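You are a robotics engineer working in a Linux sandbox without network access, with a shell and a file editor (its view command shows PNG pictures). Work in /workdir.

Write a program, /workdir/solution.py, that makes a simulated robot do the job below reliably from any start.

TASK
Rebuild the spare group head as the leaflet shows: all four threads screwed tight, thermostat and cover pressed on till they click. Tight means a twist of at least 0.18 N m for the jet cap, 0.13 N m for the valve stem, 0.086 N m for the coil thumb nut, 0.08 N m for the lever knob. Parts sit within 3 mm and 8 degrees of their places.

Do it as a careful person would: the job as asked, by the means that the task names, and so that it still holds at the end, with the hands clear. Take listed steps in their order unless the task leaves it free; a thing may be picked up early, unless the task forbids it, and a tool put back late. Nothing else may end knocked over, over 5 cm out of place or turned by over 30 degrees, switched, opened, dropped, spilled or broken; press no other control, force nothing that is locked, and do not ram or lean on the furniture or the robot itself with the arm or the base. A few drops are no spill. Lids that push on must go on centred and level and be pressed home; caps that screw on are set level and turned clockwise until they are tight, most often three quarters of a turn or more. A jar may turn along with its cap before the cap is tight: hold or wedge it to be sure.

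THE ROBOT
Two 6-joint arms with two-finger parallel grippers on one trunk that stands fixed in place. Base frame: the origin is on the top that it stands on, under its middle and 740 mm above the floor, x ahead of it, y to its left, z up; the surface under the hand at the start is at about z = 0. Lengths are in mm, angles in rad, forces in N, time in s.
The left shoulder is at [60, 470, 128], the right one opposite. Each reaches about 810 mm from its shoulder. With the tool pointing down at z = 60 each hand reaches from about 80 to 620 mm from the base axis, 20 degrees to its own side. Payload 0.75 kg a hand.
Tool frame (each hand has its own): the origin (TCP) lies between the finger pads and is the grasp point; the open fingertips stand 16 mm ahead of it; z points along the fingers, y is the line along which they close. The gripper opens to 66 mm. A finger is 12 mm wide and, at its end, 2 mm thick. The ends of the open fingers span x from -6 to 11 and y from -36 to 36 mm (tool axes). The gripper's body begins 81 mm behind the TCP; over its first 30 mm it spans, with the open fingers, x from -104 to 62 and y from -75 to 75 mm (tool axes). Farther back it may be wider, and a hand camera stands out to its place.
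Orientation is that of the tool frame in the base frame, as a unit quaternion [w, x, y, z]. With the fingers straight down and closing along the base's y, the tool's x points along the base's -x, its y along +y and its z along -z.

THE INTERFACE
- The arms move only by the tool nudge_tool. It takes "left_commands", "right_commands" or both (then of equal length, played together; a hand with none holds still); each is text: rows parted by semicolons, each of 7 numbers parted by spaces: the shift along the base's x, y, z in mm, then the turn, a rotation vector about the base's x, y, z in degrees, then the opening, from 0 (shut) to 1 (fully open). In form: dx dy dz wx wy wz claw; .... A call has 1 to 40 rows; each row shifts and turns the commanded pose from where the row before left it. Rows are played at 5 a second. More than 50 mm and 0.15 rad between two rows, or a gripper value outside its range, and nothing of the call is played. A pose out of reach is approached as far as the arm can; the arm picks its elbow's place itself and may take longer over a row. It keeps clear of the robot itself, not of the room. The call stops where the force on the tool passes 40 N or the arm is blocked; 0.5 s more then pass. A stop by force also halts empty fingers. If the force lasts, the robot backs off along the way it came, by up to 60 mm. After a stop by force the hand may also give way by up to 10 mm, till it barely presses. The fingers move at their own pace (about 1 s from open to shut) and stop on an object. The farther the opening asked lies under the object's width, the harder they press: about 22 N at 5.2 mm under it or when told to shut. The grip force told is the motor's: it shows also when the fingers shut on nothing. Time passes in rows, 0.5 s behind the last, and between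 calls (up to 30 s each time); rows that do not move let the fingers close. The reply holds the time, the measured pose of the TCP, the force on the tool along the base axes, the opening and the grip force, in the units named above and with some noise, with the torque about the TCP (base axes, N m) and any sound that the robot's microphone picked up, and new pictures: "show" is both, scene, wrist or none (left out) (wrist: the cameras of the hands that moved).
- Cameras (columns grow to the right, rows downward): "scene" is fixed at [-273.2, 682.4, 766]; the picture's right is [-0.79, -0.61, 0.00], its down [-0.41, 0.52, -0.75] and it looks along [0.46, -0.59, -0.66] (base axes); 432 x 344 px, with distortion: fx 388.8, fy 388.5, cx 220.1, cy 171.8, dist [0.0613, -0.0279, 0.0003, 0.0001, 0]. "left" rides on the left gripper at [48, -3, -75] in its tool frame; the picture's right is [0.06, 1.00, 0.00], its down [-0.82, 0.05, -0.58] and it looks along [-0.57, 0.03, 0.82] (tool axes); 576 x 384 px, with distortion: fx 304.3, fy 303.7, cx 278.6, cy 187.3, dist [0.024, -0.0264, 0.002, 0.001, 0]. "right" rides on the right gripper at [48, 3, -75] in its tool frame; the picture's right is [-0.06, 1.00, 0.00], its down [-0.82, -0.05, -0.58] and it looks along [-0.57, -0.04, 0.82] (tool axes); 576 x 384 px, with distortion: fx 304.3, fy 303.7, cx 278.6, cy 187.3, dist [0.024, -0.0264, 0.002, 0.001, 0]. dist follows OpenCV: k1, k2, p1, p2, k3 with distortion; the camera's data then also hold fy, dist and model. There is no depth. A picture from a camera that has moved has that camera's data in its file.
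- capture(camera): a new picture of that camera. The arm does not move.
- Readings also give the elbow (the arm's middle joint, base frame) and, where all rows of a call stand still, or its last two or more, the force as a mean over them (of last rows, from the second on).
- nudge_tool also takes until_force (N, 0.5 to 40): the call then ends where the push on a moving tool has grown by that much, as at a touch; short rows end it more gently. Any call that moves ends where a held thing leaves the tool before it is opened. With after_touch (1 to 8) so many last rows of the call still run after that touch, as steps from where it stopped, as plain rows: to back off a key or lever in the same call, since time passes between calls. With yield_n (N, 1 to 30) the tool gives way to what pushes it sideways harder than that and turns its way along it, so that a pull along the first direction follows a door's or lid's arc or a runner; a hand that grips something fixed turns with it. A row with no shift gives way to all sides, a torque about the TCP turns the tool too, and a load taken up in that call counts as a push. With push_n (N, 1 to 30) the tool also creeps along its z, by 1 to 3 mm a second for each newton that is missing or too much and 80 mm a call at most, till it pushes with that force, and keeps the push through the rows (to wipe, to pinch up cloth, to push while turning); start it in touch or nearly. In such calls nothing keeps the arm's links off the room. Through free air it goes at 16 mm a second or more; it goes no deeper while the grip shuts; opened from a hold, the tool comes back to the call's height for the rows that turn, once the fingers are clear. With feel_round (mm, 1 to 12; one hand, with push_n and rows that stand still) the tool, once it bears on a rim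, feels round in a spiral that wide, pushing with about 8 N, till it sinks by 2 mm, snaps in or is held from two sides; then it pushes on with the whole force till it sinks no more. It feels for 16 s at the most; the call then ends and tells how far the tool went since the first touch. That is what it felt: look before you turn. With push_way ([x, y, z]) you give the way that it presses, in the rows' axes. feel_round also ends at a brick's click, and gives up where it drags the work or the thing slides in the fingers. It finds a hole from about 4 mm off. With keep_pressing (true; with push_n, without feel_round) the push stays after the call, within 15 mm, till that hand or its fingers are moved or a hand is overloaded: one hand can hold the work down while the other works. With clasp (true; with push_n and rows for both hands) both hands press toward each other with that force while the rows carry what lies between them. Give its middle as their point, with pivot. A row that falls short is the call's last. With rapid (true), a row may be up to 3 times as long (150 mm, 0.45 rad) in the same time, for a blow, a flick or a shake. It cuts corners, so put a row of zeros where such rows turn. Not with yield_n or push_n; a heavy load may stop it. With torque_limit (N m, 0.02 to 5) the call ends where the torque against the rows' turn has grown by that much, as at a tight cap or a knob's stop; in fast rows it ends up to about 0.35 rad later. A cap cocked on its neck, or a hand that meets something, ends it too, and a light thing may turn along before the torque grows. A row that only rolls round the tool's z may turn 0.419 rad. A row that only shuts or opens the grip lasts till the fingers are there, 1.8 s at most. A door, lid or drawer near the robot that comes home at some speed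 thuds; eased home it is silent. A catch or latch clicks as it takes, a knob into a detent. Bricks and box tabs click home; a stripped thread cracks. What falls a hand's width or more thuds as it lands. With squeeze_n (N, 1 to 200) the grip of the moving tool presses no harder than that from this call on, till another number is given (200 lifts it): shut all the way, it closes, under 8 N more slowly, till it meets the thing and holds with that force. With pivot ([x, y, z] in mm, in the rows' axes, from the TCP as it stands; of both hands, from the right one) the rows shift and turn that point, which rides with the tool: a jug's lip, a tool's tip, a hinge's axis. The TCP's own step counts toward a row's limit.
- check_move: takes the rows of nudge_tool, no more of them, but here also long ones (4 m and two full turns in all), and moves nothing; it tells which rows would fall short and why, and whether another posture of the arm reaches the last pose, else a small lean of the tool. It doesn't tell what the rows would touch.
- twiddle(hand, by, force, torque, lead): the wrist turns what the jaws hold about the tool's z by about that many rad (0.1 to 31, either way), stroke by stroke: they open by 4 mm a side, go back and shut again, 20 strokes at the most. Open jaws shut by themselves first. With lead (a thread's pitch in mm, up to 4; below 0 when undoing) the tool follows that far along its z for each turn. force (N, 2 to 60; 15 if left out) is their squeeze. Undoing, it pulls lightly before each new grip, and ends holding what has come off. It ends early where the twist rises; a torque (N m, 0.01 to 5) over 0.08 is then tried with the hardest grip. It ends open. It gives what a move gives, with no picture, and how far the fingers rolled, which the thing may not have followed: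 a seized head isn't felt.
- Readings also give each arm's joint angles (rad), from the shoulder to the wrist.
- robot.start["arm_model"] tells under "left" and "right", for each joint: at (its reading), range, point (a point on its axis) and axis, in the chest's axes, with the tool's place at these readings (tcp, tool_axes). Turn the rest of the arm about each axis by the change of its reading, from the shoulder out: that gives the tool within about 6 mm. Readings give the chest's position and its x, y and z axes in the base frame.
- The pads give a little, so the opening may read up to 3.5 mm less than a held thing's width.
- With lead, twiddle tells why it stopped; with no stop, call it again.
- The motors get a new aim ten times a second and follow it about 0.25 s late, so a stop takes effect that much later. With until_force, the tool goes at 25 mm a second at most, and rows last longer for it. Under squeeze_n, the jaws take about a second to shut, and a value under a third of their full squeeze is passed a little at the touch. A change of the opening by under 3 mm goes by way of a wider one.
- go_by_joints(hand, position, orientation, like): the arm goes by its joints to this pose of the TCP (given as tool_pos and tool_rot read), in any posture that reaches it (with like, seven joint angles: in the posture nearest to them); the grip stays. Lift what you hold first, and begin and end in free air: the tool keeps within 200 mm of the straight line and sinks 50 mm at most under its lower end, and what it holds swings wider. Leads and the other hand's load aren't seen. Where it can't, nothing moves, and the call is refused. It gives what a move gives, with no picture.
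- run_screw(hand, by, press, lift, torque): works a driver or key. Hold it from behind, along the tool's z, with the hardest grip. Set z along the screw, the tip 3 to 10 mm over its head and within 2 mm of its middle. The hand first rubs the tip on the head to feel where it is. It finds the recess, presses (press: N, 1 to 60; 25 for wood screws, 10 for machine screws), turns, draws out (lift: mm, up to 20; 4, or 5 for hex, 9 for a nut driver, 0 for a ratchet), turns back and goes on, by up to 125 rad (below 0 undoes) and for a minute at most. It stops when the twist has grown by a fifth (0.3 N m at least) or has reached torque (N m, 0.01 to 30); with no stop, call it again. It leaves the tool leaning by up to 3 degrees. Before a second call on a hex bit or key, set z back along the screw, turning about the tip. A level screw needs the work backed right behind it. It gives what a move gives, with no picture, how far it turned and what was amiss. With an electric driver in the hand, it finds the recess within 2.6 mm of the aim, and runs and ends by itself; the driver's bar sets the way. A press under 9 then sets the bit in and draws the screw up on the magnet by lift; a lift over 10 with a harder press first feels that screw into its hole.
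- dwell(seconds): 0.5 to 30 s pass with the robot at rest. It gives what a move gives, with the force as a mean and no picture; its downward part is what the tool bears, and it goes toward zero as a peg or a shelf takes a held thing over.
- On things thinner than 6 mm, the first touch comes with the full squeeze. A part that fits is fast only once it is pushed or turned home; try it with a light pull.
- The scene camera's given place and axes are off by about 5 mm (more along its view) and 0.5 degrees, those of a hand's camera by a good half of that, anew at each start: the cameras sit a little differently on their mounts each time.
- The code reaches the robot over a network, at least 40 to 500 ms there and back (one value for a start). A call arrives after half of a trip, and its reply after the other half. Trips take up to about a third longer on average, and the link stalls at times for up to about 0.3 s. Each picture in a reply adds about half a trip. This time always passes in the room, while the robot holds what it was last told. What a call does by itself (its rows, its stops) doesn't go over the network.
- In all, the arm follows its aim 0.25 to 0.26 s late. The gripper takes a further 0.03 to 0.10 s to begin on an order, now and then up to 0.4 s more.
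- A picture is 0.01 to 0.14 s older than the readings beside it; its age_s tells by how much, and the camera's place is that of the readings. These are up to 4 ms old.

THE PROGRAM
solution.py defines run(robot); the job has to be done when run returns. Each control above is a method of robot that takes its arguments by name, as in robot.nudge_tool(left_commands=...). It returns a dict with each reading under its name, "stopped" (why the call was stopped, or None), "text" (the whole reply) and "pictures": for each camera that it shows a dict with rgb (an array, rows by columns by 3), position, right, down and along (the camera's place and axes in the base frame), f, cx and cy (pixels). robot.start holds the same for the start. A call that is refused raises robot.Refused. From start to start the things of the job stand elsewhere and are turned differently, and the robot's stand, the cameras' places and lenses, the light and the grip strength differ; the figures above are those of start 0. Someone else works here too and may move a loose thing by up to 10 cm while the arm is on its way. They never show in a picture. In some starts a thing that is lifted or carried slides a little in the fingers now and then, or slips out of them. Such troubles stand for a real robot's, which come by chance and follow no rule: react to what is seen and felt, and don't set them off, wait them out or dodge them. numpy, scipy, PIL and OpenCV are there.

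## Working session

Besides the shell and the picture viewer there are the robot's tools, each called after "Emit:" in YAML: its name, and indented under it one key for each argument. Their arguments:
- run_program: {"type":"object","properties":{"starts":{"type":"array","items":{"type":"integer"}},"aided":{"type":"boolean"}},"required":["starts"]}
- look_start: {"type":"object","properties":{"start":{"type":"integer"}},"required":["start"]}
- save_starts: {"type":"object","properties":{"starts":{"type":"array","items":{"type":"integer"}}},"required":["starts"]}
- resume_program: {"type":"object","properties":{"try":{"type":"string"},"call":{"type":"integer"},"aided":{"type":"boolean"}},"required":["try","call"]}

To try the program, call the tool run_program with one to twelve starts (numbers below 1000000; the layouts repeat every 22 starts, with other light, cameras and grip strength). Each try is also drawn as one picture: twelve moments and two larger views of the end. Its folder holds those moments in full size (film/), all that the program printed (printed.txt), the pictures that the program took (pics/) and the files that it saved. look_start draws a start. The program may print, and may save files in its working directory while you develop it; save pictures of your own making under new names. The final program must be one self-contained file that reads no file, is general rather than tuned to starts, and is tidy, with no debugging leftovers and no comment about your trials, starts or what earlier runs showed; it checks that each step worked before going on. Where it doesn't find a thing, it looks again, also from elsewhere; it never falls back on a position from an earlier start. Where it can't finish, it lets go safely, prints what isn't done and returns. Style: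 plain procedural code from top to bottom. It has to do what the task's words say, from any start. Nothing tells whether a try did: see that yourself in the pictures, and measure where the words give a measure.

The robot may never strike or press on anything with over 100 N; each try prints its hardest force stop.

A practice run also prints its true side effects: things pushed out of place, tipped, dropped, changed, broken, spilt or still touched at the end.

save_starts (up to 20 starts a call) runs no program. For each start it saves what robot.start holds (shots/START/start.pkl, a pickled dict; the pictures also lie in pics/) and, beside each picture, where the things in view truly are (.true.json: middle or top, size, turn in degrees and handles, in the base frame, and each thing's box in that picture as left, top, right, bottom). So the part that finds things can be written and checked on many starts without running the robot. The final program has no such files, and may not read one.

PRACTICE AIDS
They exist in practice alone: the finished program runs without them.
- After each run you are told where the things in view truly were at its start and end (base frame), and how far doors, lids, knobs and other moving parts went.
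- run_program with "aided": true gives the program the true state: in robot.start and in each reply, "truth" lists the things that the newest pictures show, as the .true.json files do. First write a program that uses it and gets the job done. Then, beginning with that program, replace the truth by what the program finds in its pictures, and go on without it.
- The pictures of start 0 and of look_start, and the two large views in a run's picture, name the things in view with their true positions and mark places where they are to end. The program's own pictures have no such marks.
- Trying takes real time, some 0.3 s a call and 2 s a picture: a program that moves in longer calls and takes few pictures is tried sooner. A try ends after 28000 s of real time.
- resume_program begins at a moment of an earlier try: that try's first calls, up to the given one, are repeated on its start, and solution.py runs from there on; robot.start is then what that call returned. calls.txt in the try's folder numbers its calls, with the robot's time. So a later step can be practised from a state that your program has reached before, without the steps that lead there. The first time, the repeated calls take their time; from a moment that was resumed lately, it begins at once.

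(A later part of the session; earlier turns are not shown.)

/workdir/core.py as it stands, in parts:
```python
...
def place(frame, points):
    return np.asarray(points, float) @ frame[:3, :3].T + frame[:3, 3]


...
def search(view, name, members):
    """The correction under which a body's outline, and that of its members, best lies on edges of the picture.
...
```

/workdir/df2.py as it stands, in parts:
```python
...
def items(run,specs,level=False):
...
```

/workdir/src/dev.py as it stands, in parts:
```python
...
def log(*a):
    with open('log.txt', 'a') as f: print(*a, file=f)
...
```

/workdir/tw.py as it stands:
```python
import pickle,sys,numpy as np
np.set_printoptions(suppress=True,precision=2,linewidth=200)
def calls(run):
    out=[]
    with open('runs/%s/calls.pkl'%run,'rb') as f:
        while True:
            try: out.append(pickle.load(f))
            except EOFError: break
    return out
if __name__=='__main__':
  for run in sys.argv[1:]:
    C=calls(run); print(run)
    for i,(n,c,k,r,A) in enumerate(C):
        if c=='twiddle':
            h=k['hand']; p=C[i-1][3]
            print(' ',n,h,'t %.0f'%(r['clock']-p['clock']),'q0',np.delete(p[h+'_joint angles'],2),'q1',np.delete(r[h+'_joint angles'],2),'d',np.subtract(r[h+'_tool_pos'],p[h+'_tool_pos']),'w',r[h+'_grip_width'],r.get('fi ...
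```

Emit:
run_program:
  starts: [0,1,2,3,4,5,6,7,8,9,10,11]
  aided: true

```text
start 0: the program ran to its end; ended at 1033 s after 583 calls; force stops 0; side effects: none; picture: runs/017_start0/film.png
truly, at the start (base frame, mm): spare group head middle [143.0, 5.0, 50.0], turned -90.0 degrees; red seal middle [12.0, 239.0, 17.0], turned -90.0 degrees; red seal middle [12.0, 187.0, 17.0], turned -90.0 degrees; brass jet middle [12.0, 291.0, 19.0], turned -90.0 degrees; mesh strainer middle [12.0, 343.0, 16.0], turned -90.0 degrees; valve plunger middle [68.0, 291.0, 25.0], turned -90.0 degrees; valve spring middle [68.0, 239.0, 15.0], turned -90.0 degrees; heater cartridge middle [124.0, 343.0, 27.0], turned -90.0 degrees; heater cartridge middle [124.0, 291.0, 27.0], turned -90.0 degrees; temperature probe middle [124.0, 239.0, 28.0], turned -90.0 degrees; chrome jacket middle [220.0, -245.0, 48.0], turned -90.0 degrees; jet cap middle [68.0, 343.0, 23.0], turned -90.0 degrees; valve stem middle [68.0, 187.0, 38.0], turned -90.0 degrees; safety thermostat middle [124.0, 187.0, 18.0], turned -90.0 degrees; coil thumb nut middle [190.0, 210.0, 14.0], turned -90.0 degrees; group cover middle [62.0, -231.0, 25.0], turned -90.0 degrees
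truly, at the end (base frame, mm): spare group head middle [143.0, 5.0, 50.0], turned -90.0 degrees; red seal middle [12.0, 202.0, 17.0], turned -90.0 degrees; chrome jacket middle [143.0, 25.0, 90.0], turned -91.0 degrees; group cover middle [143.0, 24.0, 135.0], turned -91.0 degrees; lever knob middle [142.0, -78.0, 107.0], turned -90.0 degrees; group head parts board middle [138.0, 275.0, 11.0], turned -91.0 degrees; group head fittings board middle [140.0, -245.0, 4.0], turned -90.0 degrees; group head leaflet middle [421.0, 4.0, 133.0], turned -89.0 degrees; green t-shirt middle [253.0, 633.0, 44.0]
valve seal the valve seal slipped out of the fingers
thumb nut the fingers lost the thumb nut on its thread

start 1: the program ran to its end; ended at 1014 s after 590 calls; force stops 0; side effects: none; picture: runs/017_start1/film.png
truly, at the start (base frame, mm): spare group head middle [147.0, 15.0, 50.0], turned -81.0 degrees; red seal middle [12.0, 239.0, 17.0], turned -90.0 degrees; red seal middle [12.0, 187.0, 17.0], turned -90.0 degrees; mesh strainer middle [12.0, 343.0, 16.0], turned -90.0 degrees; valve plunger middle [68.0, 291.0, 25.0], turned -90.0 degrees; heater cartridge middle [124.0, 343.0, 27.0], turned -90.0 degrees; heater cartridge middle [124.0, 291.0, 27.0], turned -90.0 degrees; temperature probe middle [124.0, 239.0, 28.0], turned -90.0 degrees; thick washer middle [190.0, 270.0, 17.0], turned -90.0 degrees; chrome jacket middle [215.0, -245.0, 48.0], turned -94.0 degrees; jet cap middle [68.0, 343.0, 23.0], turned -90.0 degrees; valve stem middle [68.0, 187.0, 38.0], turned -90.0 degrees; safety thermostat middle [124.0, 187.0, 18.0], turned -90.0 degrees; coil thumb nut middle [190.0, 210.0, 14.0], turned -90.0 degrees;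 group cover middle [58.0, -220.0, 25.0], turned -94.0 degrees; lever knob middle [260.0, 210.0, 27.0], turned -90.0 degrees
truly, at the end (base frame, mm): spare group head middle [147.0, 15.0, 50.0], turned -81.0 degrees; chrome jacket middle [143.0, 35.0, 90.0], turned -89.0 degrees; group cover middle [144.0, 34.0, 135.0], turned -85.0 degrees; lever knob middle [160.0, -67.0, 107.0], turned -99.0 degrees; group head parts board middle [140.0, 268.0, 11.0], turned -91.0 degrees; group head fittings board middle [135.0, -239.0, 4.0], turned -94.0 degrees; group head leaflet middle [432.0, 43.0, 133.0], turned -89.0 degrees; green t-shirt middle [253.0, 633.0, 44.0]
thumb nut the fingers lost the thumb nut on its thread

start 2: the program ran to its end; ended at 1104 s after 676 calls; force stops 0; side effects: none; picture: runs/017_start2/film.png
truly, at the start (base frame, mm): spare group head middle [175.0, 12.0, 50.0], turned -85.0 degrees; red seal middle [12.0, 239.0, 17.0], turned -90.0 degrees; red seal middle [12.0, 187.0, 17.0], turned -90.0 degrees; brass jet middle [12.0, 291.0, 19.0], turned -90.0 degrees; mesh strainer middle [12.0, 343.0, 16.0], turned -90.0 degrees; valve plunger middle [68.0, 291.0, 25.0], turned -90.0 degrees; valve spring middle [68.0, 239.0, 15.0], turned -90.0 degrees; heater cartridge middle [124.0, 343.0, 27.0], turned -90.0 degrees; heater cartridge middle [124.0, 291.0, 27.0], turned -90.0 degrees; temperature probe middle [124.0, 239.0, 28.0], turned -90.0 degrees; solenoid coil middle [190.0, 333.0, 24.0], turned -90.0 degrees; thick washer middle [190.0, 270.0, 17.0], turned -90.0 degrees; chrome jacket middle [217.0, -240.0, 48.0], turned -91.0 degrees; jet cap middle [68.0, 343.0, 23.0], turned -90.0 degrees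; valve stem middle [68.0, 187.0, 38.0], turned -90.0 degrees; safety thermostat middle [124.0, 187.0, 18.0], turned -90.0 degrees
truly, at the end (base frame, mm): spare group head middle [175.0, 12.0, 50.0], turned -85.0 degrees; chrome jacket middle [173.0, 32.0, 90.0], turned -89.0 degrees; group cover middle [173.0, 31.0, 135.0], turned -86.0 degrees; lever knob middle [182.0, -70.0, 107.0], turned -82.0 degrees; group head parts board middle [140.0, 270.0, 11.0], turned -91.0 degrees; group head fittings board middle [137.0, -239.0, 4.0], turned -91.0 degrees; group head leaflet middle [443.0, -23.0, 133.0], turned -93.0 degrees; green t-shirt middle [253.0, 633.0, 44.0]

start 3: the program ran to its end; ended at 1009 s after 576 calls; force stops 0; side effects: none; picture: runs/017_start3/film.png
truly, at the start (base frame, mm): spare group head middle [155.0, 22.0, 50.0], turned -88.0 degrees; red seal middle [12.0, 239.0, 17.0], turned -90.0 degrees; red seal middle [12.0, 187.0, 17.0], turned -90.0 degrees; brass jet middle [12.0, 291.0, 19.0], turned -90.0 degrees; mesh strainer middle [12.0, 343.0, 16.0], turned -90.0 degrees; valve plunger middle [68.0, 291.0, 25.0], turned -90.0 degrees; valve spring middle [68.0, 239.0, 15.0], turned -90.0 degrees; heater cartridge middle [124.0, 343.0, 27.0], turned -90.0 degrees; heater cartridge middle [124.0, 291.0, 27.0], turned -90.0 degrees; temperature probe middle [124.0, 239.0, 28.0], turned -90.0 degrees; thick washer middle [190.0, 270.0, 17.0], turned -90.0 degrees; chrome jacket middle [220.0, -245.0, 48.0], turned -90.0 degrees; jet cap middle [68.0, 343.0, 23.0], turned -90.0 degrees; valve stem middle [68.0, 187.0, 38.0], turned -90.0 degrees; safety thermostat middle [124.0, 187.0, 18.0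], turned -90.0 degrees; coil thumb nut middle [190.0, 210.0, 14.0], turned -90.0 degrees
truly, at the end (base frame, mm): spare group head middle [155.0, 22.0, 50.0], turned -88.0 degrees; chrome jacket middle [155.0, 40.0, 90.0], turned -91.0 degrees; jet cap middle [12.0, 325.0, 23.0], turned -92.0 degrees; group cover middle [154.0, 41.0, 135.0], turned -87.0 degrees; lever knob middle [159.0, -61.0, 107.0], turned -90.0 degrees; group head parts board middle [140.0, 274.0, 11.0], turned -91.0 degrees; group head fittings board middle [140.0, -245.0, 4.0], turned -90.0 degrees; group head leaflet middle [429.0, -43.0, 133.0], turned -94.0 degrees; green t-shirt middle [253.0, 633.0, 44.0]
jet cap the fingers missed the jet cap
thumb nut the fingers lost the thumb nut on its thread

start 4: the program ran to its end; ended at 1128 s after 620 calls; force stops 0; side effects: none; picture: runs/017_start4/film.png
truly, at the start (base frame, mm): spare group head middle [160.0, -15.0, 50.0], turned -88.0 degrees; red seal middle [12.0, 239.0, 17.0], turned -90.0 degrees; red seal middle [12.0, 187.0, 17.0], turned -90.0 degrees; mesh strainer middle [12.0, 343.0, 16.0], turned -90.0 degrees; valve plunger middle [68.0, 291.0, 25.0], turned -90.0 degrees; heater cartridge middle [124.0, 343.0, 27.0], turned -90.0 degrees; heater cartridge middle [124.0, 291.0, 27.0], turned -90.0 degrees; temperature probe middle [124.0, 239.0, 28.0], turned -90.0 degrees; solenoid coil middle [190.0, 333.0, 24.0], turned -90.0 degrees; thick washer middle [190.0, 270.0, 17.0], turned -90.0 degrees; chrome jacket middle [224.0, -247.0, 48.0], turned -91.0 degrees; jet cap middle [68.0, 343.0, 23.0], turned -90.0 degrees; valve stem middle [68.0, 187.0, 38.0], turned -90.0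 degrees; safety thermostat middle [124.0, 187.0, 18.0], turned -90.0 degrees; coil thumb nut middle [190.0, 210.0, 14.0], turned -90.0 degrees; group cover middle [67.0, -230.0, 25.0], turned -91.0 degrees
truly, at the end (base frame, mm): spare group head middle [160.0, -15.0, 50.0], turned -88.0 degrees; chrome jacket middle [160.0, 4.0, 90.0], turned -94.0 degrees; group cover middle [159.0, 4.0, 135.0], turned -90.0 degrees; lever knob middle [163.0, -98.0, 107.0], turned -105.0 degrees; group head parts board middle [139.0, 272.0, 11.0], turned -91.0 degrees; group head fittings board middle [144.0, -246.0, 4.0], turned -91.0 degrees; green t-shirt middle [253.0, 633.0, 44.0]; group head leaflet middle [447.0, 13.0, 133.0], turned -96.0 degrees
thumb nut the fingers lost the thumb nut on its thread

start 5: the program ran to its end; ended at 896 s after 506 calls; force stops 0; side effects: none; picture: runs/017_start5/film.png
truly, at the start (base frame, mm): spare group head middle [167.0, -7.0, 50.0], turned -101.0 degrees; red seal middle [9.0, 246.0, 17.0], turned -91.0 degrees; red seal middle [8.0, 194.0, 17.0], turned -91.0 degrees; brass jet middle [10.0, 298.0, 19.0], turned -91.0 degrees; mesh strainer middle [11.0, 350.0, 16.0], turned -91.0 degrees; valve plunger middle [66.0, 296.0, 25.0], turned -91.0 degrees; valve spring middle [65.0, 244.0, 15.0], turned -91.0 degrees; heater cartridge middle [123.0, 347.0, 27.0], turned -91.0 degrees; heater cartridge middle [122.0, 295.0, 27.0], turned -91.0 degrees; temperature probe middle [121.0, 243.0, 28.0], turned -91.0 degrees; solenoid coil middle [189.0, 336.0, 24.0], turned -91.0 degrees; thick washer middle [188.0, 273.0, 17.0], turned -91.0 degrees; chrome jacket middle [233.0, -248.0,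 48.0], turned -90.0 degrees; jet cap middle [67.0, 348.0, 23.0], turned -91.0 degrees; valve stem middle [64.0, 192.0, 38.0], turned -91.0 degrees; safety thermostat middle [120.0, 191.0, 18.0], turned -91.0 degrees
truly, at the end (base frame, mm): spare group head middle [167.0, -7.0, 50.0], turned -101.0 degrees; chrome jacket middle [171.0, 12.0, 90.0], turned -104.0 degrees; valve stem middle [77.0, 179.0, 38.0], turned -84.0 degrees; group cover middle [171.0, 12.0, 135.0], turned -101.0 degrees; lever knob middle [151.0, -88.0, 107.0], turned -95.0 degrees; group head fittings board middle [153.0, -249.0, 4.0], turned -90.0 degrees; group head parts board middle [136.0, 273.0, 11.0], turned -92.0 degrees; green t-shirt middle [253.0, 633.0, 44.0]; group head leaflet middle [444.0, -15.0, 133.0], turned -89.0 degrees
valve stem the valve stem slipped out of the fingers
thumb nut the fingers lost the thumb nut on its thread

start 6: the program ran to its end; ended at 1188 s after 629 calls; force stops 0; side effects: none; picture: runs/017_start6/film.png
truly, at the start (base frame, mm): spare group head middle [137.0, 42.0, 50.0], turned -94.0 degrees; red seal middle [12.0, 239.0, 17.0], turned -90.0 degrees; red seal middle [12.0, 187.0, 17.0], turned -90.0 degrees; brass jet middle [12.0, 291.0, 19.0], turned -90.0 degrees; mesh strainer middle [12.0, 343.0, 16.0], turned -90.0 degrees; valve plunger middle [68.0, 291.0, 25.0], turned -90.0 degrees; valve spring middle [68.0, 239.0, 15.0], turned -90.0 degrees; heater cartridge middle [124.0, 343.0, 27.0], turned -90.0 degrees; heater cartridge middle [124.0, 291.0, 27.0], turned -90.0 degrees; temperature probe middle [124.0, 239.0, 28.0], turned -90.0 degrees; solenoid coil middle [190.0, 333.0,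 24.0], turned -90.0 degrees; thick washer middle [190.0, 270.0, 17.0], turned -90.0 degrees; chrome jacket middle [209.0, -246.0, 48.0], turned -90.0 degrees; jet cap middle [68.0, 343.0, 23.0], turned -90.0 degrees; valve stem middle [68.0, 187.0, 38.0], turned -90.0 degrees; safety thermostat middle [124.0, 187.0, 18.0], turned -90.0 degrees
truly, at the end (base frame, mm): spare group head middle [137.0, 42.0, 50.0], turned -94.0 degrees; chrome jacket middle [139.0, 61.0, 90.0], turned -97.0 degrees; group cover middle [138.0, 61.0, 135.0], turned -94.0 degrees; lever knob middle [131.0, -41.0, 107.0], turned -95.0 degrees; group head parts board middle [141.0, 270.0, 11.0], turned -91.0 degrees; group head fittings board middle [129.0, -246.0, 4.0], turned -90.0 degrees; group head leaflet middle [425.0, -14.0, 133.0], turned -87.0 degrees; green t-shirt middle [253.0, 633.0, 44.0]

start 7: the program ran to its end; ended at 1276 s after 613 calls; force stops 0; side effects: none; picture: runs/017_start7/film.png
truly, at the start (base frame, mm): spare group head middle [173.0, 14.0, 50.0], turned -85.0 degrees; red seal middle [12.0, 239.0, 17.0], turned -90.0 degrees; red seal middle [12.0, 187.0, 17.0], turned -90.0 degrees; brass jet middle [12.0, 291.0, 19.0], turned -90.0 degrees; mesh strainer middle [12.0, 343.0, 16.0], turned -90.0 degrees; valve plunger middle [68.0, 291.0, 25.0], turned -90.0 degrees; valve spring middle [68.0, 239.0, 15.0], turned -90.0 degrees; heater cartridge middle [124.0, 343.0, 27.0], turned -90.0 degrees; heater cartridge middle [124.0, 291.0, 27.0], turned -90.0 degrees; temperature probe middle [124.0, 239.0, 28.0], turned -90.0 degrees; solenoid coil middle [190.0, 333.0, 24.0], turned -90.0 degrees; thick washer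 middle [190.0, 270.0, 17.0], turned -90.0 degrees; chrome jacket middle [215.0, -270.0, 48.0], turned -99.0 degrees; jet cap middle [68.0, 343.0, 23.0], turned -90.0 degrees; valve stem middle [68.0, 187.0, 38.0], turned -90.0 degrees; safety thermostat middle [124.0, 187.0, 18.0], turned -90.0 degrees
truly, at the end (base frame, mm): spare group head middle [172.0, 14.0, 50.0], turned -86.0 degrees; chrome jacket middle [171.0, 33.0, 90.0], turned -98.0 degrees; group cover middle [171.0, 33.0, 135.0], turned -94.0 degrees; lever knob middle [179.0, -69.0, 107.0], turned -83.0 degrees; group head parts board middle [136.0, 272.0, 11.0], turned -91.0 degrees; group head fittings board middle [136.0, -257.0, 4.0], turned -99.0 degrees; green t-shirt middle [253.0, 633.0, 44.0]; group head leaflet middle [444.0, 2.0, 133.0], turned -87.0 degrees
thumb nut the fingers lost the thumb nut on its thread

start 8: the program ran to its end; ended at 1098 s after 679 calls; force stops 8, the hardest at 57 N; side effects: none; picture: runs/017_start8/film.png
truly, at the start (base frame, mm): spare group head middle [169.0, -17.0, 50.0], turned -92.0 degrees; red seal middle [12.0, 239.0, 17.0], turned -90.0 degrees; red seal middle [12.0, 187.0, 17.0], turned -90.0 degrees; brass jet middle [12.0, 291.0, 19.0], turned -90.0 degrees; mesh strainer middle [12.0, 343.0, 16.0], turned -90.0 degrees; valve plunger middle [68.0, 291.0, 25.0], turned -90.0 degrees; valve spring middle [68.0, 239.0, 15.0], turned -90.0 degrees; heater cartridge middle [124.0, 343.0, 27.0], turned -90.0 degrees; heater cartridge middle [124.0, 291.0, 27.0], turned -90.0 degrees; temperature probe middle [124.0, 239.0, 28.0], turned -90.0 degrees; solenoid coil middle [190.0, 333.0, 24.0], turned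 -90.0 degrees; thick washer middle [190.0, 270.0, 17.0], turned -90.0 degrees; chrome jacket middle [223.0, -241.0, 48.0], turned -89.0 degrees; jet cap middle [68.0, 343.0, 23.0], turned -90.0 degrees; valve stem middle [68.0, 187.0, 38.0], turned -90.0 degrees; safety thermostat middle [124.0, 187.0, 18.0], turned -90.0 degrees
truly, at the end (base frame, mm): spare group head middle [169.0, -17.0, 50.0], turned -92.0 degrees; temperature probe middle [133.0, 18.0, 83.0], turned -93.0 degrees; solenoid coil middle [171.0, 27.0, 96.0], turned -94.0 degrees; chrome jacket middle [195.0, -269.0, 48.0], turned -86.0 degrees; jet cap middle [169.0, -28.0, 81.0], turned -129.0 degrees; valve stem middle [171.0, 27.0, 96.0], turned -107.0 degrees; safety thermostat middle [132.0, -14.0, 72.0], turned -92.0 degrees; group cover middle [170.0, 2.0, 135.0], turned -91.0 degrees; lever knob middle [166.0, -100.0, 107.0], turned -87.0 degrees; group head parts board middle [138.0, 266.0, 11.0], turned -90.0 degrees; group head fittings board middle [144.0, -243.0, 4.0], turned -89.0 degrees; group head leaflet middle [434.0, -44.0, 133.0], turned -86.0 degrees; green t-shirt middle [253.0, 633.0, 44.0]
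jacket the fingers did not get round the jacket

start 9: the program ran to its end; ended at 1027 s after 613 calls; force stops 0; side effects: none; picture: runs/017_start9/film.png
truly, at the start (base frame, mm): spare group head middle [170.0, 7.0, 50.0], turned -63.0 degrees; red seal middle [12.0, 239.0, 17.0], turned -90.0 degrees; red seal middle [12.0, 187.0, 17.0], turned -90.0 degrees; brass jet middle [12.0, 291.0, 19.0], turned -90.0 degrees; mesh strainer middle [12.0, 343.0, 16.0], turned -90.0 degrees; valve plunger middle [68.0, 291.0, 25.0], turned -90.0 degrees; valve spring middle [68.0, 239.0, 15.0], turned -90.0 degrees; heater cartridge middle [124.0, 343.0, 27.0], turned -90.0 degrees; heater cartridge middle [124.0, 291.0, 27.0], turned -90.0 degrees; temperature probe middle [124.0, 239.0, 28.0], turned -90.0 degrees; solenoid coil middle [190.0, 333.0, 24.0], turned -90.0 degrees; thick washer middle [190.0, 270.0, 17.0], turned -90.0 degrees; chrome jacket middle [225.0, -265.0, 48.0], turned -95.0 degrees; jet cap middle [68.0, 343.0, 23.0], turned -90.0 degrees; valve stem middle [68.0, 187.0, 38.0], turned -90.0 degrees; safety thermostat middle [124.0, 187.0, 18.0], turned -90.0 degrees
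truly, at the end (base frame, mm): spare group head middle [170.0, 7.0, 50.0], turned -63.0 degrees; chrome jacket middle [162.0, 24.0, 90.0], turned -73.0 degrees; group cover middle [161.0, 24.0, 135.0], turned -67.0 degrees; lever knob middle [208.0, -67.0, 107.0], turned -59.0 degrees; group head fittings board middle [146.0, -257.0, 4.0], turned -95.0 degrees; group head parts board middle [139.0, 273.0, 11.0], turned -91.0 degrees; group head leaflet middle [440.0, 42.0, 133.0], turned -88.0 degrees; green t-shirt middle [253.0, 633.0, 44.0]
thumb nut the fingers lost the thumb nut on its thread

start 10: the program ran to its end; ended at 1093 s after 610 calls; force stops 1, the hardest at 40 N; side effects: none; picture: runs/017_start10/film.png
truly, at the start (base frame, mm): spare group head middle [153.0, -15.0, 50.0], turned -91.0 degrees; red seal middle [12.0, 239.0, 17.0], turned -90.0 degrees; red seal middle [12.0, 187.0, 17.0], turned -90.0 degrees; mesh strainer middle [12.0, 343.0, 16.0], turned -90.0 degrees; heater cartridge middle [124.0, 343.0, 27.0], turned -90.0 degrees; heater cartridge middle [124.0, 291.0, 27.0], turned -90.0 degrees; temperature probe middle [124.0, 239.0, 28.0], turned -90.0 degrees; solenoid coil middle [190.0, 333.0, 24.0], turned -90.0 degrees; thick washer middle [190.0, 270.0, 17.0], turned -90.0 degrees; chrome jacket middle [223.0, -248.0, 48.0], turned -93.0 degrees; jet cap middle [68.0, 343.0, 23.0], turned -90.0 degrees; valve stem middle [68.0, 187.0, 38.0], turned -90.0 degrees; safety thermostat middle [124.0, 187.0, 18.0], turned -90.0 degrees; coil thumb nut middle [190.0, 210.0, 14.0], turned -90.0 degrees; group cover middle [66.0, -226.0, 25.0], turned -93.0 degrees; lever knob middle [260.0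, 210.0, 27.0], turned -90.0 degrees
truly, at the end (base frame, mm): spare group head middle [153.0, -15.0, 50.0], turned -91.0 degrees; chrome jacket middle [153.0, 4.0, 90.0], turned -99.0 degrees; jet cap middle [319.0, -79.0, 13.0], turned 180.0 degrees; group cover middle [153.0, 4.0, 135.0], turned -94.0 degrees; lever knob middle [152.0, -98.0, 107.0], turned -93.0 degrees; group head parts board middle [137.0, 277.0, 11.0], turned -91.0 degrees; group head fittings board middle [143.0, -244.0, 4.0], turned -93.0 degrees; group head leaflet middle [427.0, -45.0, 133.0], turned -90.0 degrees; green t-shirt middle [253.0, 633.0, 44.0]
jet cap the fingers lost the jet cap on its thread
thumb nut the fingers lost the thumb nut on its thread

start 11: the program ran to its end; ended at 1047 s after 636 calls; force stops 0; side effects: none; picture: runs/017_start11/film.png
truly, at the start (base frame, mm): spare group head middle [149.0, 33.0, 50.0], turned -100.0 degrees; red seal middle [10.0, 235.0, 17.0], turned -90.0 degrees; red seal middle [11.0, 183.0, 17.0], turned -90.0 degrees; brass jet middle [10.0, 287.0, 19.0], turned -90.0 degrees; mesh strainer middle [9.0, 339.0, 16.0], turned -90.0 degrees; valve plunger middle [66.0, 288.0, 25.0], turned -90.0 degrees; valve spring middle [66.0, 236.0, 15.0], turned -90.0 degrees; heater cartridge middle [121.0, 340.0, 27.0], turned -90.0 degrees; heater cartridge middle [122.0, 288.0, 27.0], turned -90.0 degrees; temperature probe middle [122.0, 236.0, 28.0], turned -90.0 degrees; solenoid coil middle [187.0, 331.0, 24.0], turned -90.0 degrees; thick washer middle [188.0, 268.0, 17.0], turned -90.0 degrees; chrome jacket middle [213.0, -249.0, 48.0], turned -93.0 degrees; jet cap middle [65.0, 340.0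, 23.0], turned -90.0 degrees; valve stem middle [67.0, 184.0, 38.0], turned -90.0 degrees; safety thermostat middle [123.0, 184.0, 18.0], turned -90.0 degrees
truly, at the end (base frame, mm): spare group head middle [149.0, 33.0, 50.0], turned -100.0 degrees; chrome jacket middle [152.0, 51.0, 90.0], turned -105.0 degrees; group cover middle [152.0, 51.0, 135.0], turned -102.0 degrees; lever knob middle [134.0, -49.0, 107.0], turned -100.0 degrees; group head parts board middle [138.0, 265.0, 11.0], turned -90.0 degrees; group head fittings board middle [133.0, -245.0, 4.0], turned -93.0 degrees; group head leaflet middle [437.0, 3.0, 133.0], turned -84.0 degrees
```

```bash
cd /workdir
for r in 1 4; do sed -n '/== screw left thumb nut/,/Trouble/p' runs/017_start$r/log.txt | grep -E "RO|fingers|Trouble|truth" | sed -E 's/ +/ /g; s/F \[[^]]*\]//' | cut -c1-110 | tail -12; echo; done; sed -n '/== release left jet cap/,/Trouble/p' runs/017_start10/log.txt | sed -E 's/ +/ /g' | cut -c1-150
```

```text
 421 fingers 28.0 -> 27.7 F0.0
 422 RO -2.75 t746 -> True -2.740 tw 0.01 w27.7 tip [ 0.45 0.52 119.91]  (166.0, 0, 118.0)
 423 fingers 0.0 -> 19.8 F14.4
 425 RO 2.75 t752 -> True 2.736 tw 0.01 w19.8 tip [ 0.12 0.46 118.02]  (-149.0, 0, 117.0)
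 427 fingers 28.0 -> 27.7 F0.1
 428 RO -2.75 t757 -> True -2.743 tw -0.02 w27.7 tip [ 0.44 0.64 118.32]  (-149.0, 0, 117.0)
 429 fingers 0.0 -> 19.8 F14.4
 431 RO 2.75 t763 -> False 2.729 tw -0.10 w19.8 tip [ 0.28 0.42 116.45]  (-103.0, 0, 116.0)
 433 fingers 28.0 -> 27.7 F0.0
 434 RO -0.80 t768 -> True -0.786 tw 0.00 w27.7 tip [ 0.51 0.49 129.28]  (-102.0, 0, 116.0)
 438 fingers 0.0 -> 0.1 F26.0
NOTE Trouble thumb nut the fingers lost the thumb nut on its thread

 443 fingers 28.0 -> 27.6 F0.1
 444 RO -2.75 t840 -> True -2.744 tw -0.00 w27.6 tip [ 1.07 1.47 119.32]  (126.0, 0, 118.0)
 445 fingers 0.0 -> 20.0 F15.4
 447 RO 2.75 t846 -> True 2.733 tw 0.01 w20.0 tip [ 0.91 0.93 117.28]  (171.0, 0, 117.0)
 449 fingers 28.0 -> 27.5 F0.1
 450 RO -2.75 t851 -> True -2.739 tw 0.05 w27.5 tip [ 1.57 1.16 117.5 ]  (171.0, 0, 117.0)
 451 fingers 0.0 -> 19.8 F15.4
 453 RO 2.75 t857 -> False 1.506 tw -0.07 w19.8 tip [ -0.85 1.48 116.1 ]  (-73.0, 0, 116.0)
 455 fingers 28.0 -> 27.8 F0.1
 456 RO -0.80 t861 -> True -0.813 tw 0.02 w27.8 tip [ 0.14 1.69 126.84]  (-71.0, 0, 116.0)
 460 fingers 0.0 -> 0.0 F25.9
NOTE Trouble thumb nut the fingers lost the thumb nut on its thread

== release left jet cap call 94 t 201
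 95 fingers 33.6 -> 33.5 F0.0
 96 l st t204 z127.2 err -1.06 1.45 8.77 rot -1.2 0.1 -0.4 lead 00++-+ w33.5 F[-0.9, 3.2, -2.4]
 97 fingers 60.0 -> 60.1 F0.0
 LOOK 35 call 97 head 0.69/688 jet_cap 0.21/111
 truth jet cap [44.91 5.45 93. ] tilt 58 yaw -120.0 [70.0, 117.0] est [30.25 -0.33 98.37] {}
== screw left jet cap call 97 t 206
 98 l TR t208 z135.4 err 0.42 0.40 15.21 rot -0.9 -0.4 -0.3 lead -0++-+ w56.3 F[0.3, -6.4, 1.8]
 LOOK 36 call 98 head 0.68/423 jet_cap 0.17/108
 truth jet cap [44.91 5.45 93. ] tilt 58 yaw -120.0 [70.0, 117.0] est [30.26 -0.29 97.9 ] {}
 99 l st t210 z119.9 err 0.04 5.31 1.77 rot -0.1 -0.5 0.0 lead -0++-+ w36.3 F[0.8, -5.3, 1.1]
 100 l st t212 z117.9 err 0.79 1.96 5.58 rot -0.7 -0.4 0.1 lead -+-+-- w36.3 F[-0.9, 4.4, -0.8]
 101 l st t213 z117.9 err 0.72 0.32 0.08 rot -0.4 -0.3 0.1 lead -+-+-- w36.3 F[-0.8, 4.3, -1.2]
 102 l st t214 z97.2 err 0.51 0.40 2.47 rot -0.2 0.1 0.1 lead 0+++-0 w36.3 F[0.7, -2.3, 1.3]
 103 l st t215 z96.9 err 0.65 0.04 -0.31 rot -0.2 0.1 0.1 lead 0+++-+ w36.3 F[0.2, -1.2, 1.8]
 105 fingers 33.6 -> 33.5 F0.1
 106 RO -2.75 t220 -> True -2.737 tw -0.00 w33.5 tip [ -1.46 -0.76 102.58] F [-0.5, 4.1, -0.9] (9.0, 89, 5.0)
 107 l st t221 z96.9 err -0.28 2.66 10.26 rot 1.7 0.3 0.6 lead 0-+0-+ w33.5 F[-1.3, 5.1, -1.7]
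 108 l st t222 z96.9 err -0.70 3.09 10.29 rot 1.8 0.5 -0.1 lead 0-+0-- w33.5 F[-0.2, -0.5, 0.1]
 109 l st t223 z96.9 err -0.57 3.21 4.50 rot 1.7 0.4 0.1 lead 0-+0-- w33.5 F[0.4, -3.7, 1.2]
 110 fingers 0.0 -> 0.3 F26.0
NOTE Trouble jet cap the fingers lost the jet cap on its thread
```

```bash
cd /workdir; python3 - <<'E'
from tw import *
for run,lo,hi in (('017_start1',428,438),('017_start4',450,457)):
  C=calls(run); ref=C[lo-1][4]['left']['angles']
  for i,(n,c,k,r,A) in enumerate(C):
    if lo<=n<=hi:
        a=A['left']; print(n,'q',np.round(1000*(a['angles']-ref))[:5],'cmd',np.round(1000*(C[i+1][4]['left']['command']-ref))[:5],'sag',np.round(1000*a['sag'])[:5],r['left_ft_force'],r['left_grip_width'],(r['stopped'] or '')[:250])
E
sed -n '/== pick left jet cap/,/== release left jet cap/p' runs/017_start10/log.txt | sed -E 's/ +/ /g' | cut -c1-150
```

```text
428 q [0. 0. 0. 0. 0.] cmd [ -0. -18.  -7.   2.   2.] sag [-0. 11.  3. -1. -3.] [0.5, -2.2, 0.8] 27.7 
429 q [-0. -0.  0.  5. -0.] cmd [ -0. -18.  -7.   2.   2.] sag [-0. 11.  3. -1. -3.] [0.7, 1.7, 0.1] 19.8 
430 q [-0. -0.  0.  5. -0.] cmd [-0.  2. -7.  2.  2.] sag [-0. 11.  3. -1. -3.] [-1.1, 4.3, 6.9] 19.8 
431 q [-0.  5. -1.  1.  1.] cmd [-0.  5. -1.  1.  1.] sag [-0. 11.  3. -1. -3.] [1.1, 1.2, 0.3] 19.8 stopped in row 14 (left hand): the torque grew by the amount asked; the commanded pose is now the measured one
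432 q [ 0.  5. -1.  1.  1.] cmd [  0. -13.  -9.   2.   3.] sag [-0. 11.  3. -1. -3.] [0.4, 0.1, -10.9] 19.8 
433 q [-0.  5. -3.  1.  3.] cmd [  0. -13.  -9.   2.   3.] sag [-0. 11.  3. -1. -3.] [-0.4, 0.3, -2.2] 27.7 
434 q [ -3.   4. -43.   7.  55.] cmd [  0. -13.  -9.   2.   3.] sag [-0. 11.  3. -1. -3.] [-0.4, 1.1, 0.5] 27.7 
435 q [ -3.   5. -51.   8.  64.] cmd [  1. -13. -11.   2.  10.] sag [-0. 11.  3. -1. -3.] [0.1, 0.5, 0.1] 27.7 
436 q [ -3.   5. -43.   8.  59.] cmd [  1. -13.  -1.   2.   6.] sag [-1. 11. -7. -1.  2.] [-0.3, -0.8, 2.1] 27.7 
437 q [ -3.   5. -35.   7.  57.] cmd [  2. -13.   9.   2.   2.] sag [ -1.  11. -18.  -1.   7.] [1.0, -1.2, 1.6] 27.7 
438 q [  1.   4. -34.  12.  49.] cmd [  2. -13.   9.   2.   2.] sag [ -2.  11. -28.  -1.  12.] [0.1, -0.7, 0.7] 0.1 
450 q [0. 0. 0. 0. 0.] cmd [ -1. -18.  -6.   2.  -1.] sag [-1.  9.  1.  2.  3.] [0.3, -1.2, 0.9] 27.5 
451 q [ 4. -0.  0. -1. -0.] cmd [ -1. -18.  -6.   2.  -1.] sag [-1.  9.  1.  2.  3.] [-0.5, -2.7, 0.2] 19.8 
452 q [ 3.  0. -0.  0.  1.] cmd [-1.  3. -6.  2. -1.] sag [-1.  9.  1.  2.  3.] [0.1, 3.3, 4.1] 19.8 
453 q [-1.  3.  0. -1. 11.] cmd [-1.  3.  0. -1. 11.] sag [-1.  9.  1.  2.  3.] [-0.8, 2.3, 0.0] 19.8 stopped in row 12 (left hand): the torque grew by the amount asked; the commanded pose is now the measured one
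454 q [-1.  3.  0. -2. 10.] cmd [ -0. -15.  -6.  -4.   7.] sag [-1.  9.  1.  2.  3.] [-1.4, 5.0, -12.1] 19.8 
455 q [-0.  3. -5. -5. 11.] cmd [ -0. -15.  -6.  -4.   7.] sag [-1.  9.  1.  2.  3.] [-0.2, 1.8, -2.6] 27.8 
456 q [  8.   3. -35. -21.  49.] cmd [ -0. -15.  -6.  -4.   7.] sag [-1.  9.  1.  2.  3.] [-0.6, 3.6, -0.6] 27.8 
457 q [  1.   3. -47.   1.  64.] cmd [ -9. -15. -10.  20.  12.] sag [-1.  9.  1.  2.  3.] [-1.4, 1.1, -0.3] 27.8 
== pick left jet cap call 81 t 173
 grasp turn 0 lean 18 checks 2
 82 l TR t179 z59.9 err -0.34 -2.98 1.26 rot 0.0 0.4 0.1 lead +++0-+ w56.5 F[-0.1, -0.5, 1.5]
 LOOK 31 call 82 mat 0.62/341 jet_cap 0.77/110 plunger 0.48/63 spring 0.37/40
 83 l st t181 z44.9 err 0.32 -1.40 -0.12 rot -0.2 -0.2 -0.4 lead 0++00+ w36.5 F[-0.4, -0.6, 1.4]
 84 l st t183 z22.2 err 0.39 -0.25 -0.09 rot -0.2 -0.2 -0.5 lead +++00+ w36.5 F[0.1, -0.1, 2.1]
 85 fingers 0.0 -> 25.4 F33.0
 86 l st t185 z39.5 err 0.31 2.38 -2.33 rot 0.6 -0.1 -0.0 lead +--0++ w25.4 F[0.4, -1.0, -4.5]
== insert left jet cap call 86 t 185
 87 l TR t190 z110.0 err 0.10 1.26 3.20 rot -0.3 -0.2 -0.1 lead -+--+- w25.4 F[-0.5, -2.9, 1.1]
 LOOK 32 call 87 head 0.69/552 jet_cap 0.37/149 [-5.44 -0.02 28.19] [17.55 0.18]
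 truth jet cap [ 29. 0.17 129. ] tilt 0 yaw -91.0 [114.0, 144.0] est [ 27.83 -0.24 129.03] {}
 ! 88 nudge_tool {'show': 'wrist'} stopped in row 4 (left hand): the force on the tool passed its limit at 40 N (the readings are from after the stop)
 88 l st t193 z97.0 err 0.35 9.20 -47.16 rot 7.3 0.2 0.1 lead 0+++-+ w25.3 F[-0.1, -4.1, 3.0]
 LOOK 33 call 88 head 0.66/405 jet_seal 0.00/9 strainer 0.07/83 jet_cap 0.06/87 [-5.53 0.01 28.25] [17.44 0.12]
 truth jet cap [30. 0.19 85. ] tilt 0 yaw -91.0 [70.0, 100.0] est [22.25 0.05 64.76] {}
 ! 89 nudge_tool {} None | left hand out of reach, approached as far as the arm can: row 5 (row 5: joint 5 at its end (1 is at the shoulder); short by
 89 l st t195 z95.0 err -0.34 -0.56 -6.94 rot 3.5 0.6 -0.8 lead 0+++-+ w25.3 F[0.2, 0.3, -1.7]
 90 l LU t196 -> True at [ 0.03 -0.03 87.61] tilt [3.62 0.67] -+++-+ w25.3 F[-0.5, 0.2, -1.2]
 91 l LO 2.6062180421235155 t198 -> True at [ 0.28 0.02 86.77] tilt [3.62 0.7 ] -+++-+ w25.3 F[-0.5, -0.4, 0.0]
 92 l st t199 z68.5 err 1.68 -0.51 12.40 rot -1.0 -0.3 -0.4 lead 00++-+ w25.3 F[2.0, -8.7, -0.4]
 93 l PR 0 t200 -> True at [-1.12 1.88 82.03] tilt [-0.64 -0.42] 000+-0 w25.3 F[-0.5, 0.2, -1.9]
 LOOK 34 call 94 head 0.66/479 jet_cap 0.08/148 [-5.52 0.02 28.22] [17.46 0.1 ]
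 truth jet cap [ 32.98 1.24 119. ] tilt 9 yaw -92.0 [102.0, 136.0] est [28.06 1.91 97.93] {}
== release left jet cap call 94 t 201
```

```bash
cd /workdir; python3 - <<'E'
from tw import *
for run,lo,hi in (('017_start10',86,92),):
  C=calls(run)
  for i,(n,c,k,r,A) in enumerate(C):
    if lo<=n<=hi:
        a=A['left']; print(n,'q',np.round(a['angles'],3).tolist(),'cmd',np.round(C[i+1][4]['left']['command'],3).tolist(),r['left_tool_pos'],r['left_ft_force'])
        if n in(88,89): print(k['left_commands'][:400]); print([l for l in r['text'].split('\n') if 'reach' in l or 'stop' in l])
print(C[87][4]['left']['offsets'])
E
grep -h "out of reach" runs/017_*/log.txt | cut -c1-200 | head; grep -c "   !" runs/017_*/log.txt
```

```text
86 q [1.555, -0.346, 2.595, 0.0, 1.192, -0.077] cmd [1.56, -0.368, 2.581, 0.001, 1.201, -0.071] [62.0, 341.3, 51.2] [0.4, -1.0, -4.5]
87 q [1.412, 0.903, 0.448, -0.045, 2.074, -0.259] cmd [1.411, 1.128, -0.038, -0.057, 2.317, -0.276] [148.1, -31.8, 140.9] [-0.5, -2.9, 1.1]
88 q [1.415, 1.014, 0.482, -0.059, 2.059, -0.253] cmd [1.415, 1.014, 0.482, -0.059, 2.059, -0.253] [148.7, -27.3, 75.5] [-0.1, -4.1, 3.0]
0.0316 3.3468 -41.7689 4.5017 0.5357 0.0345 0.0000;0.0316 3.3468 -41.7689 4.5017 0.5357 0.0345 0.0000;0.0316 3.3468 -41.7689 4.5017 0.5357 0.0345 0.0000;0.0127 0.4998 -5.6709 0.1162 -0.0125 0.0011 0.0000;-0.0040 0.5875 -5.6753 0.1080 -0.0127 0.0006 0.0000;0.0000 0.0000 0.0000 0.0000 0.0000 0.0000 0.0000
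['stops so far: 1, the hardest at 40 N', 'stopped in row 4 (left hand): the force on the tool passed its limit at 40 N (the readings are from after the stop); the commanded pose is now the measured one']
89 q [1.414, 1.08, 0.202, -0.052, 2.204, -0.281] cmd [1.414, 1.08, 0.202, -0.052, 2.204, -0.281] [148.6, -35.0, 114.6] [0.2, 0.3, -1.7]
0.1904 -2.2587 13.0409 -1.1565 -0.0093 -0.2798 0.0000;0.0603 -1.0223 7.6509 -0.6824 -0.0025 -0.1780 0.0000;0.0570 -0.9865 7.6570 -0.7485 -0.0100 -0.1939 0.0000;0.0539 -0.9497 7.6616 -0.8155 -0.0180 -0.2113 0.0000;0.0513 -0.9120 7.6645 -0.8835 -0.0266 -0.2301 0.0000;0.0491 -0.8734 7.6654 -0.9521 -0.0360 -0.2502 0.0000;0.0000 0.0000 0.0000 0.0000 0.0000 0.0000 0.0000
['left hand out of reach, approached as far as the arm can: row 5 (row 5: joint 5 at its end (1 is at the shoulder); short by 8.0 mm and 0.017 rad)', 'stops so far: 1, the hardest at 40 N']
90 q [1.413, 1.082, 0.2, -0.052, 2.207, -0.281] cmd [1.411, 1.08, 0.191, -0.052, 2.204, -0.281] [149.0, -34.5, 114.1] [-0.5, 0.2, -1.2]
91 q [1.413, 1.085, 0.196, -0.052, 2.208, -0.282] cmd [1.411, 1.08, 0.191, -0.052, 2.204, -0.281] [148.9, -34.7, 113.3] [-0.5, -0.4, 0.0]
92 q [1.411, 0.845, 0.664, -0.044, 1.898, -0.253] cmd [1.411, 0.816, 0.666, -0.04, 1.89, -0.248] [149.4, -33.0, 108.2] [2.0, -8.7, -0.4]
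[ 0.01 -0.    0.   -0.02  0.02  0.06]
   ! 89 nudge_tool {} None | left hand out of reach, approached as far as the arm can: row 5 (row 5: joint 5 at its end (1 is at the shoulder); short by 8.0 mm and 0.017 rad)
   ! 96 nudge_tool {} None | left hand out of reach, approached as far as the arm can: row 1 (row 1: the arm would meet the robot's body; short by 7.0 mm and 0.0 rad)
   ! 73 nudge_tool {} None | left hand out of reach, approached as far as the arm can: row 3 (row 3: the arm would meet the robot's body; short by 6.0 mm and 0.0 rad)
   ! 74 nudge_tool {} None | left hand out of reach, approached as far as the arm can: row 1 (row 1: the arm would meet the robot's body; short by 7.0 mm and 0.0 rad)
   ! 75 nudge_tool {} None | left hand out of reach, approached as far as the arm can: row 1 (row 1: the arm would meet the robot's body; short by 5.0 mm and 0.017 rad)
   ! 76 nudge_tool {} None | left hand out of reach, approached as far as the arm can: row 1 (row 1: the arm would meet the robot's body; short by 7.0 mm and 0.0 rad)
   ! 77 nudge_tool {} None | left hand out of reach, approached as far as the arm can: row 1 (row 1: the arm would meet the robot's body; short by 7.0 mm and 0.0 rad)
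   ! 78 nudge_tool {} None | left hand out of reach, approached as far as the arm can: row 1 (row 1: the arm would meet the robot's body; short by 4.0 mm and 0.017 rad)
   ! 79 nudge_tool {} None | left hand out of reach, approached as far as the arm can: row 1 (row 1: the arm would meet the robot's body; short by 6.0 mm and 0.0 rad)
runs/017_start0/log.txt:7
runs/017_start1/log.txt:6
runs/017_start10/log.txt:7
runs/017_start11/log.txt:6
runs/017_start2/log.txt:7
runs/017_start3/log.txt:5
runs/017_start4/log.txt:6
runs/017_start5/log.txt:5
runs/017_start6/log.txt:7
runs/017_start7/log.txt:13
runs/017_start8/log.txt:14
runs/017_start9/log.txt:6
```

```bash
cd /workdir
cat > rep.py <<'E'
# per part: grasp, calls, number of lowerings, quality after release, truth after release
import sys,re,glob,collections
rows=collections.defaultdict(list)
for d in sorted(glob.glob('runs/%s_start*'%sys.argv[1]),key=lambda s:int(s.split('start')[1])):
    k=d.split('start')[1]; txt=open(d+'/log.txt').read()
    for m in re.finditer(r'== pick \w+ ([a-z ]+?)  call (.*?)(?=== pick|END)',txt,re.S):
        name,b=m.groups(); u=name.replace(' ','_')
        g=re.search(r'grasp turn (\S+) lean (\S+)',b); ins=b.split('== release')[0]; rel=b.split('== release')[1].split('== screw')[0] if '== release' in b else ''
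        q=lambda t:[float(x) for x in re.findall(u+r' ([\d.]+)/',t)]
        qs=q(ins); qr=q(rel)
        rows[name].append('%s:%s%s%s%s'%(k,'L'+g.group(2) if g and g.group(2)!='0' else '','x%d'%ins.count(' LO ') if ins.count(' LO ')!=1 else '','!' if '   !' in ins else '',' %s/%s/%s'%tuple('%02d'%(100*x) if x is not None else '--' for x in (qs[0] if qs else None,qs[1] if len(qs)>1 else None,qr[0] if qr else None))))
for n,r in rows.items(): print('%-13s'%n,' | '.join(r))
E
python3 rep.py 017
```

```text
jet seal      0: 78/66/64 | 1: 77/57/65 | 2: 79/57/56 | 3: 79/56/61 | 4: 80/63/61 | 5: 81/53/61 | 6: 47/61/63 | 7: 78/59/68 | 8: 80/59/65 | 9: 81/70/72 | 10: 79/64/65 | 11: 79/59/56
valve seal    0:x0! 73/--/-- | 1: 72/62/70 | 2: 66/63/68 | 3: 73/56/70 | 4:x2 74/64/68 | 5: 81/56/59 | 6:x2 79/59/64 | 7: 74/67/76 | 8: 73/64/64 | 9: 74/68/77 | 10: 70/66/71 | 11: 79/61/65
jet           0: 81/56/69 | 1: 75/46/64 | 2: 71/52/61 | 3: 68/46/46 | 4: 76/46/56 | 5: 66/39/49 | 6: 71/41/61 | 7: 78/51/57 | 8: 76/51/51 | 9: 80/53/77 | 10: 75/43/54 | 11:x2 69/40/60
strainer      0:L12 70/50/79 | 1:L12 64/42/73 | 2:L12 56/45/60 | 3:L12 56/28/55 | 4:L12 59/44/74 | 5:L12x2 53/41/63 | 6:L12 54/38/63 | 7:L12! 70/43/63 | 8:L12 61/53/70 | 9:L12 73/57/80 | 10:L12 59/34/66 | 11:L12x3 52/41/66
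jet cap       0:L18 80/50/55 | 1:L18 78/48/55 | 2:L12 69/43/28 | 3:L18x0 00/00/-- | 4:L12 66/43/78 | 5:L18 75/31/53 | 6:L18! 68/44/63 | 7:L18 77/36/70 | 8:L12 66/41/50 | 9:L18 75/67/78 | 10:L18! 77/37/21 | 11:L12 63/41/46
plunger       0: 65/43/62 | 1: 54/39/50 | 2: 50/34/53 | 3: 51/34/45 | 4: 56/41/51 | 5: 46/44/50 | 6: 56/26/48 | 7: 59/37/53 | 8: 57/42/46 | 9: 56/41/61 | 10: 47/43/50 | 11: 56/34/52
spring        0:L12 60/67/53 | 1: 47/43/50 | 2: 48/44/54 | 3: 43/36/49 | 4:x2 49/43/55 | 5:L12 48/60/55 | 6: 48/46/41 | 7: 62/53/62 | 8:x3 48/48/48 | 9: 62/50/62 | 10: 54/52/66 | 11: 52/38/55
valve stem    0: 79/65/63 | 1: 75/60/71 | 2: 72/60/63 | 3: 71/51/56 | 4: 76/57/62 | 5:x0! 67/--/-- | 6: 70/56/60 | 7: 76/64/63 | 8: 74/57/67 | 9: 78/67/68 | 10: 76/56/61 | 11: 75/54/69
first heater  0:L12x2 78/33/91 | 1:L12 72/68/93 | 2:L12x2 60/70/89 | 3:L12 61/66/88 | 4:L12 70/74/89 | 5:L12x2 67/56/65 | 6:L12 63/70/88 | 7:L12 59/76/93 | 8:L12 71/67/89 | 9:L12 86/70/90 | 10:L12 67/61/90 | 11:L12 73/73/87
second heater 0:L12 86/79/94 | 1:L12 89/68/91 | 2:L12 81/78/81 | 3:L12 80/69/80 | 4: 89/69/82 | 5:L12 81/61/88 | 6:L12 70/74/92 | 7:L12 83/71/80 | 8:L12 87/73/87 | 9:L12 95/77/92 | 10:L12 88/69/86 | 11: 89/63/76
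thermostat    0:! 66/54/56 | 1:! 64/45/53 | 2:! 64/45/49 | 3:! 59/48/50 | 4:! 66/42/56 | 5:! 56/56/53 | 6:x2! 59/43/59 | 7:! 57/50/64 | 8:! 64/41/57 | 9:! 64/54/61 | 10:! 57/44/54 | 11:! 53/43/54
probe         0: 85/62/93 | 1: 74/51/89 | 2: 74/44/84 | 3: 73/46/85 | 4: 79/52/90 | 5: 74/64/87 | 6: 73/54/86 | 7: 76/51/85 | 8: 79/56/89 | 9: 79/56/93 | 10: 75/56/90 | 11: 73/54/81
coil          0: 79/74/77 | 1: 77/65/80 | 2:x2 74/57/70 | 3: 74/68/78 | 4: 75/73/76 | 5:L12 72/71/13 | 6: 73/64/80 | 7: 72/69/74 | 8:L12 73/73/81 | 9: 82/63/81 | 10:L12 75/73/80 | 11: 77/63/76
washer        0: 67/65/61 | 1:x2 62/63/62 | 2: 57/56/24 | 3: 70/55/52 | 4: 73/65/53 | 5: 70/59/02 | 6: 52/56/59 | 7: 71/64/65 | 8: 74/64/60 | 9: 80/64/70 | 10: 59/69/69 | 11: 62/55/56
thumb nut     0: 67/56/59 | 1: 66/45/61 | 2: 62/55/52 | 3: 59/54/44 | 4: 61/63/52 | 5: 71/48/13 | 6: 71/48/52 | 7: 70/56/60 | 8: 62/51/54 | 9: 64/56/60 | 10: 56/59/48 | 11: 56/52/49
jacket        0: 48/70/56 | 1: 44/65/60 | 2: 52/64/65 | 3: 47/60/61 | 4: 43/63/61 | 5: 40/57/57 | 6: 56/56/62 | 7: 49/54/66 | 8:x0! 06/--/-- | 9: 44/59/63 | 10: 51/65/68 | 11: 57/63/52
lever knob    0:L22 72/61/86 | 1:L12 70/66/86 | 2:L22 72/63/81 | 3:L12 65/65/84 | 4:L22 73/64/84 | 5:L22 68/66/82 | 6:L12x2 69/67/85 | 7:L22 78/68/84 | 8:L22 67/59/82 | 9:L22 78/71/87 | 10:L22 74/68/84 | 11:L12 72/67/84
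cover         0:L12! 61/44/69 | 1:L12! 57/43/60 | 2:L12! 60/49/70 | 3:L12! 51/44/67 | 4:! 71/51/72 | 5:L12! 63/40/63 | 6:L12! 63/46/65 | 7:L12! 51/43/62 | 8:! 71/48/69 | 9:L12x2! 52/42/71 | 10:! 71/51/68 | 11:L12! 57/47/66
```

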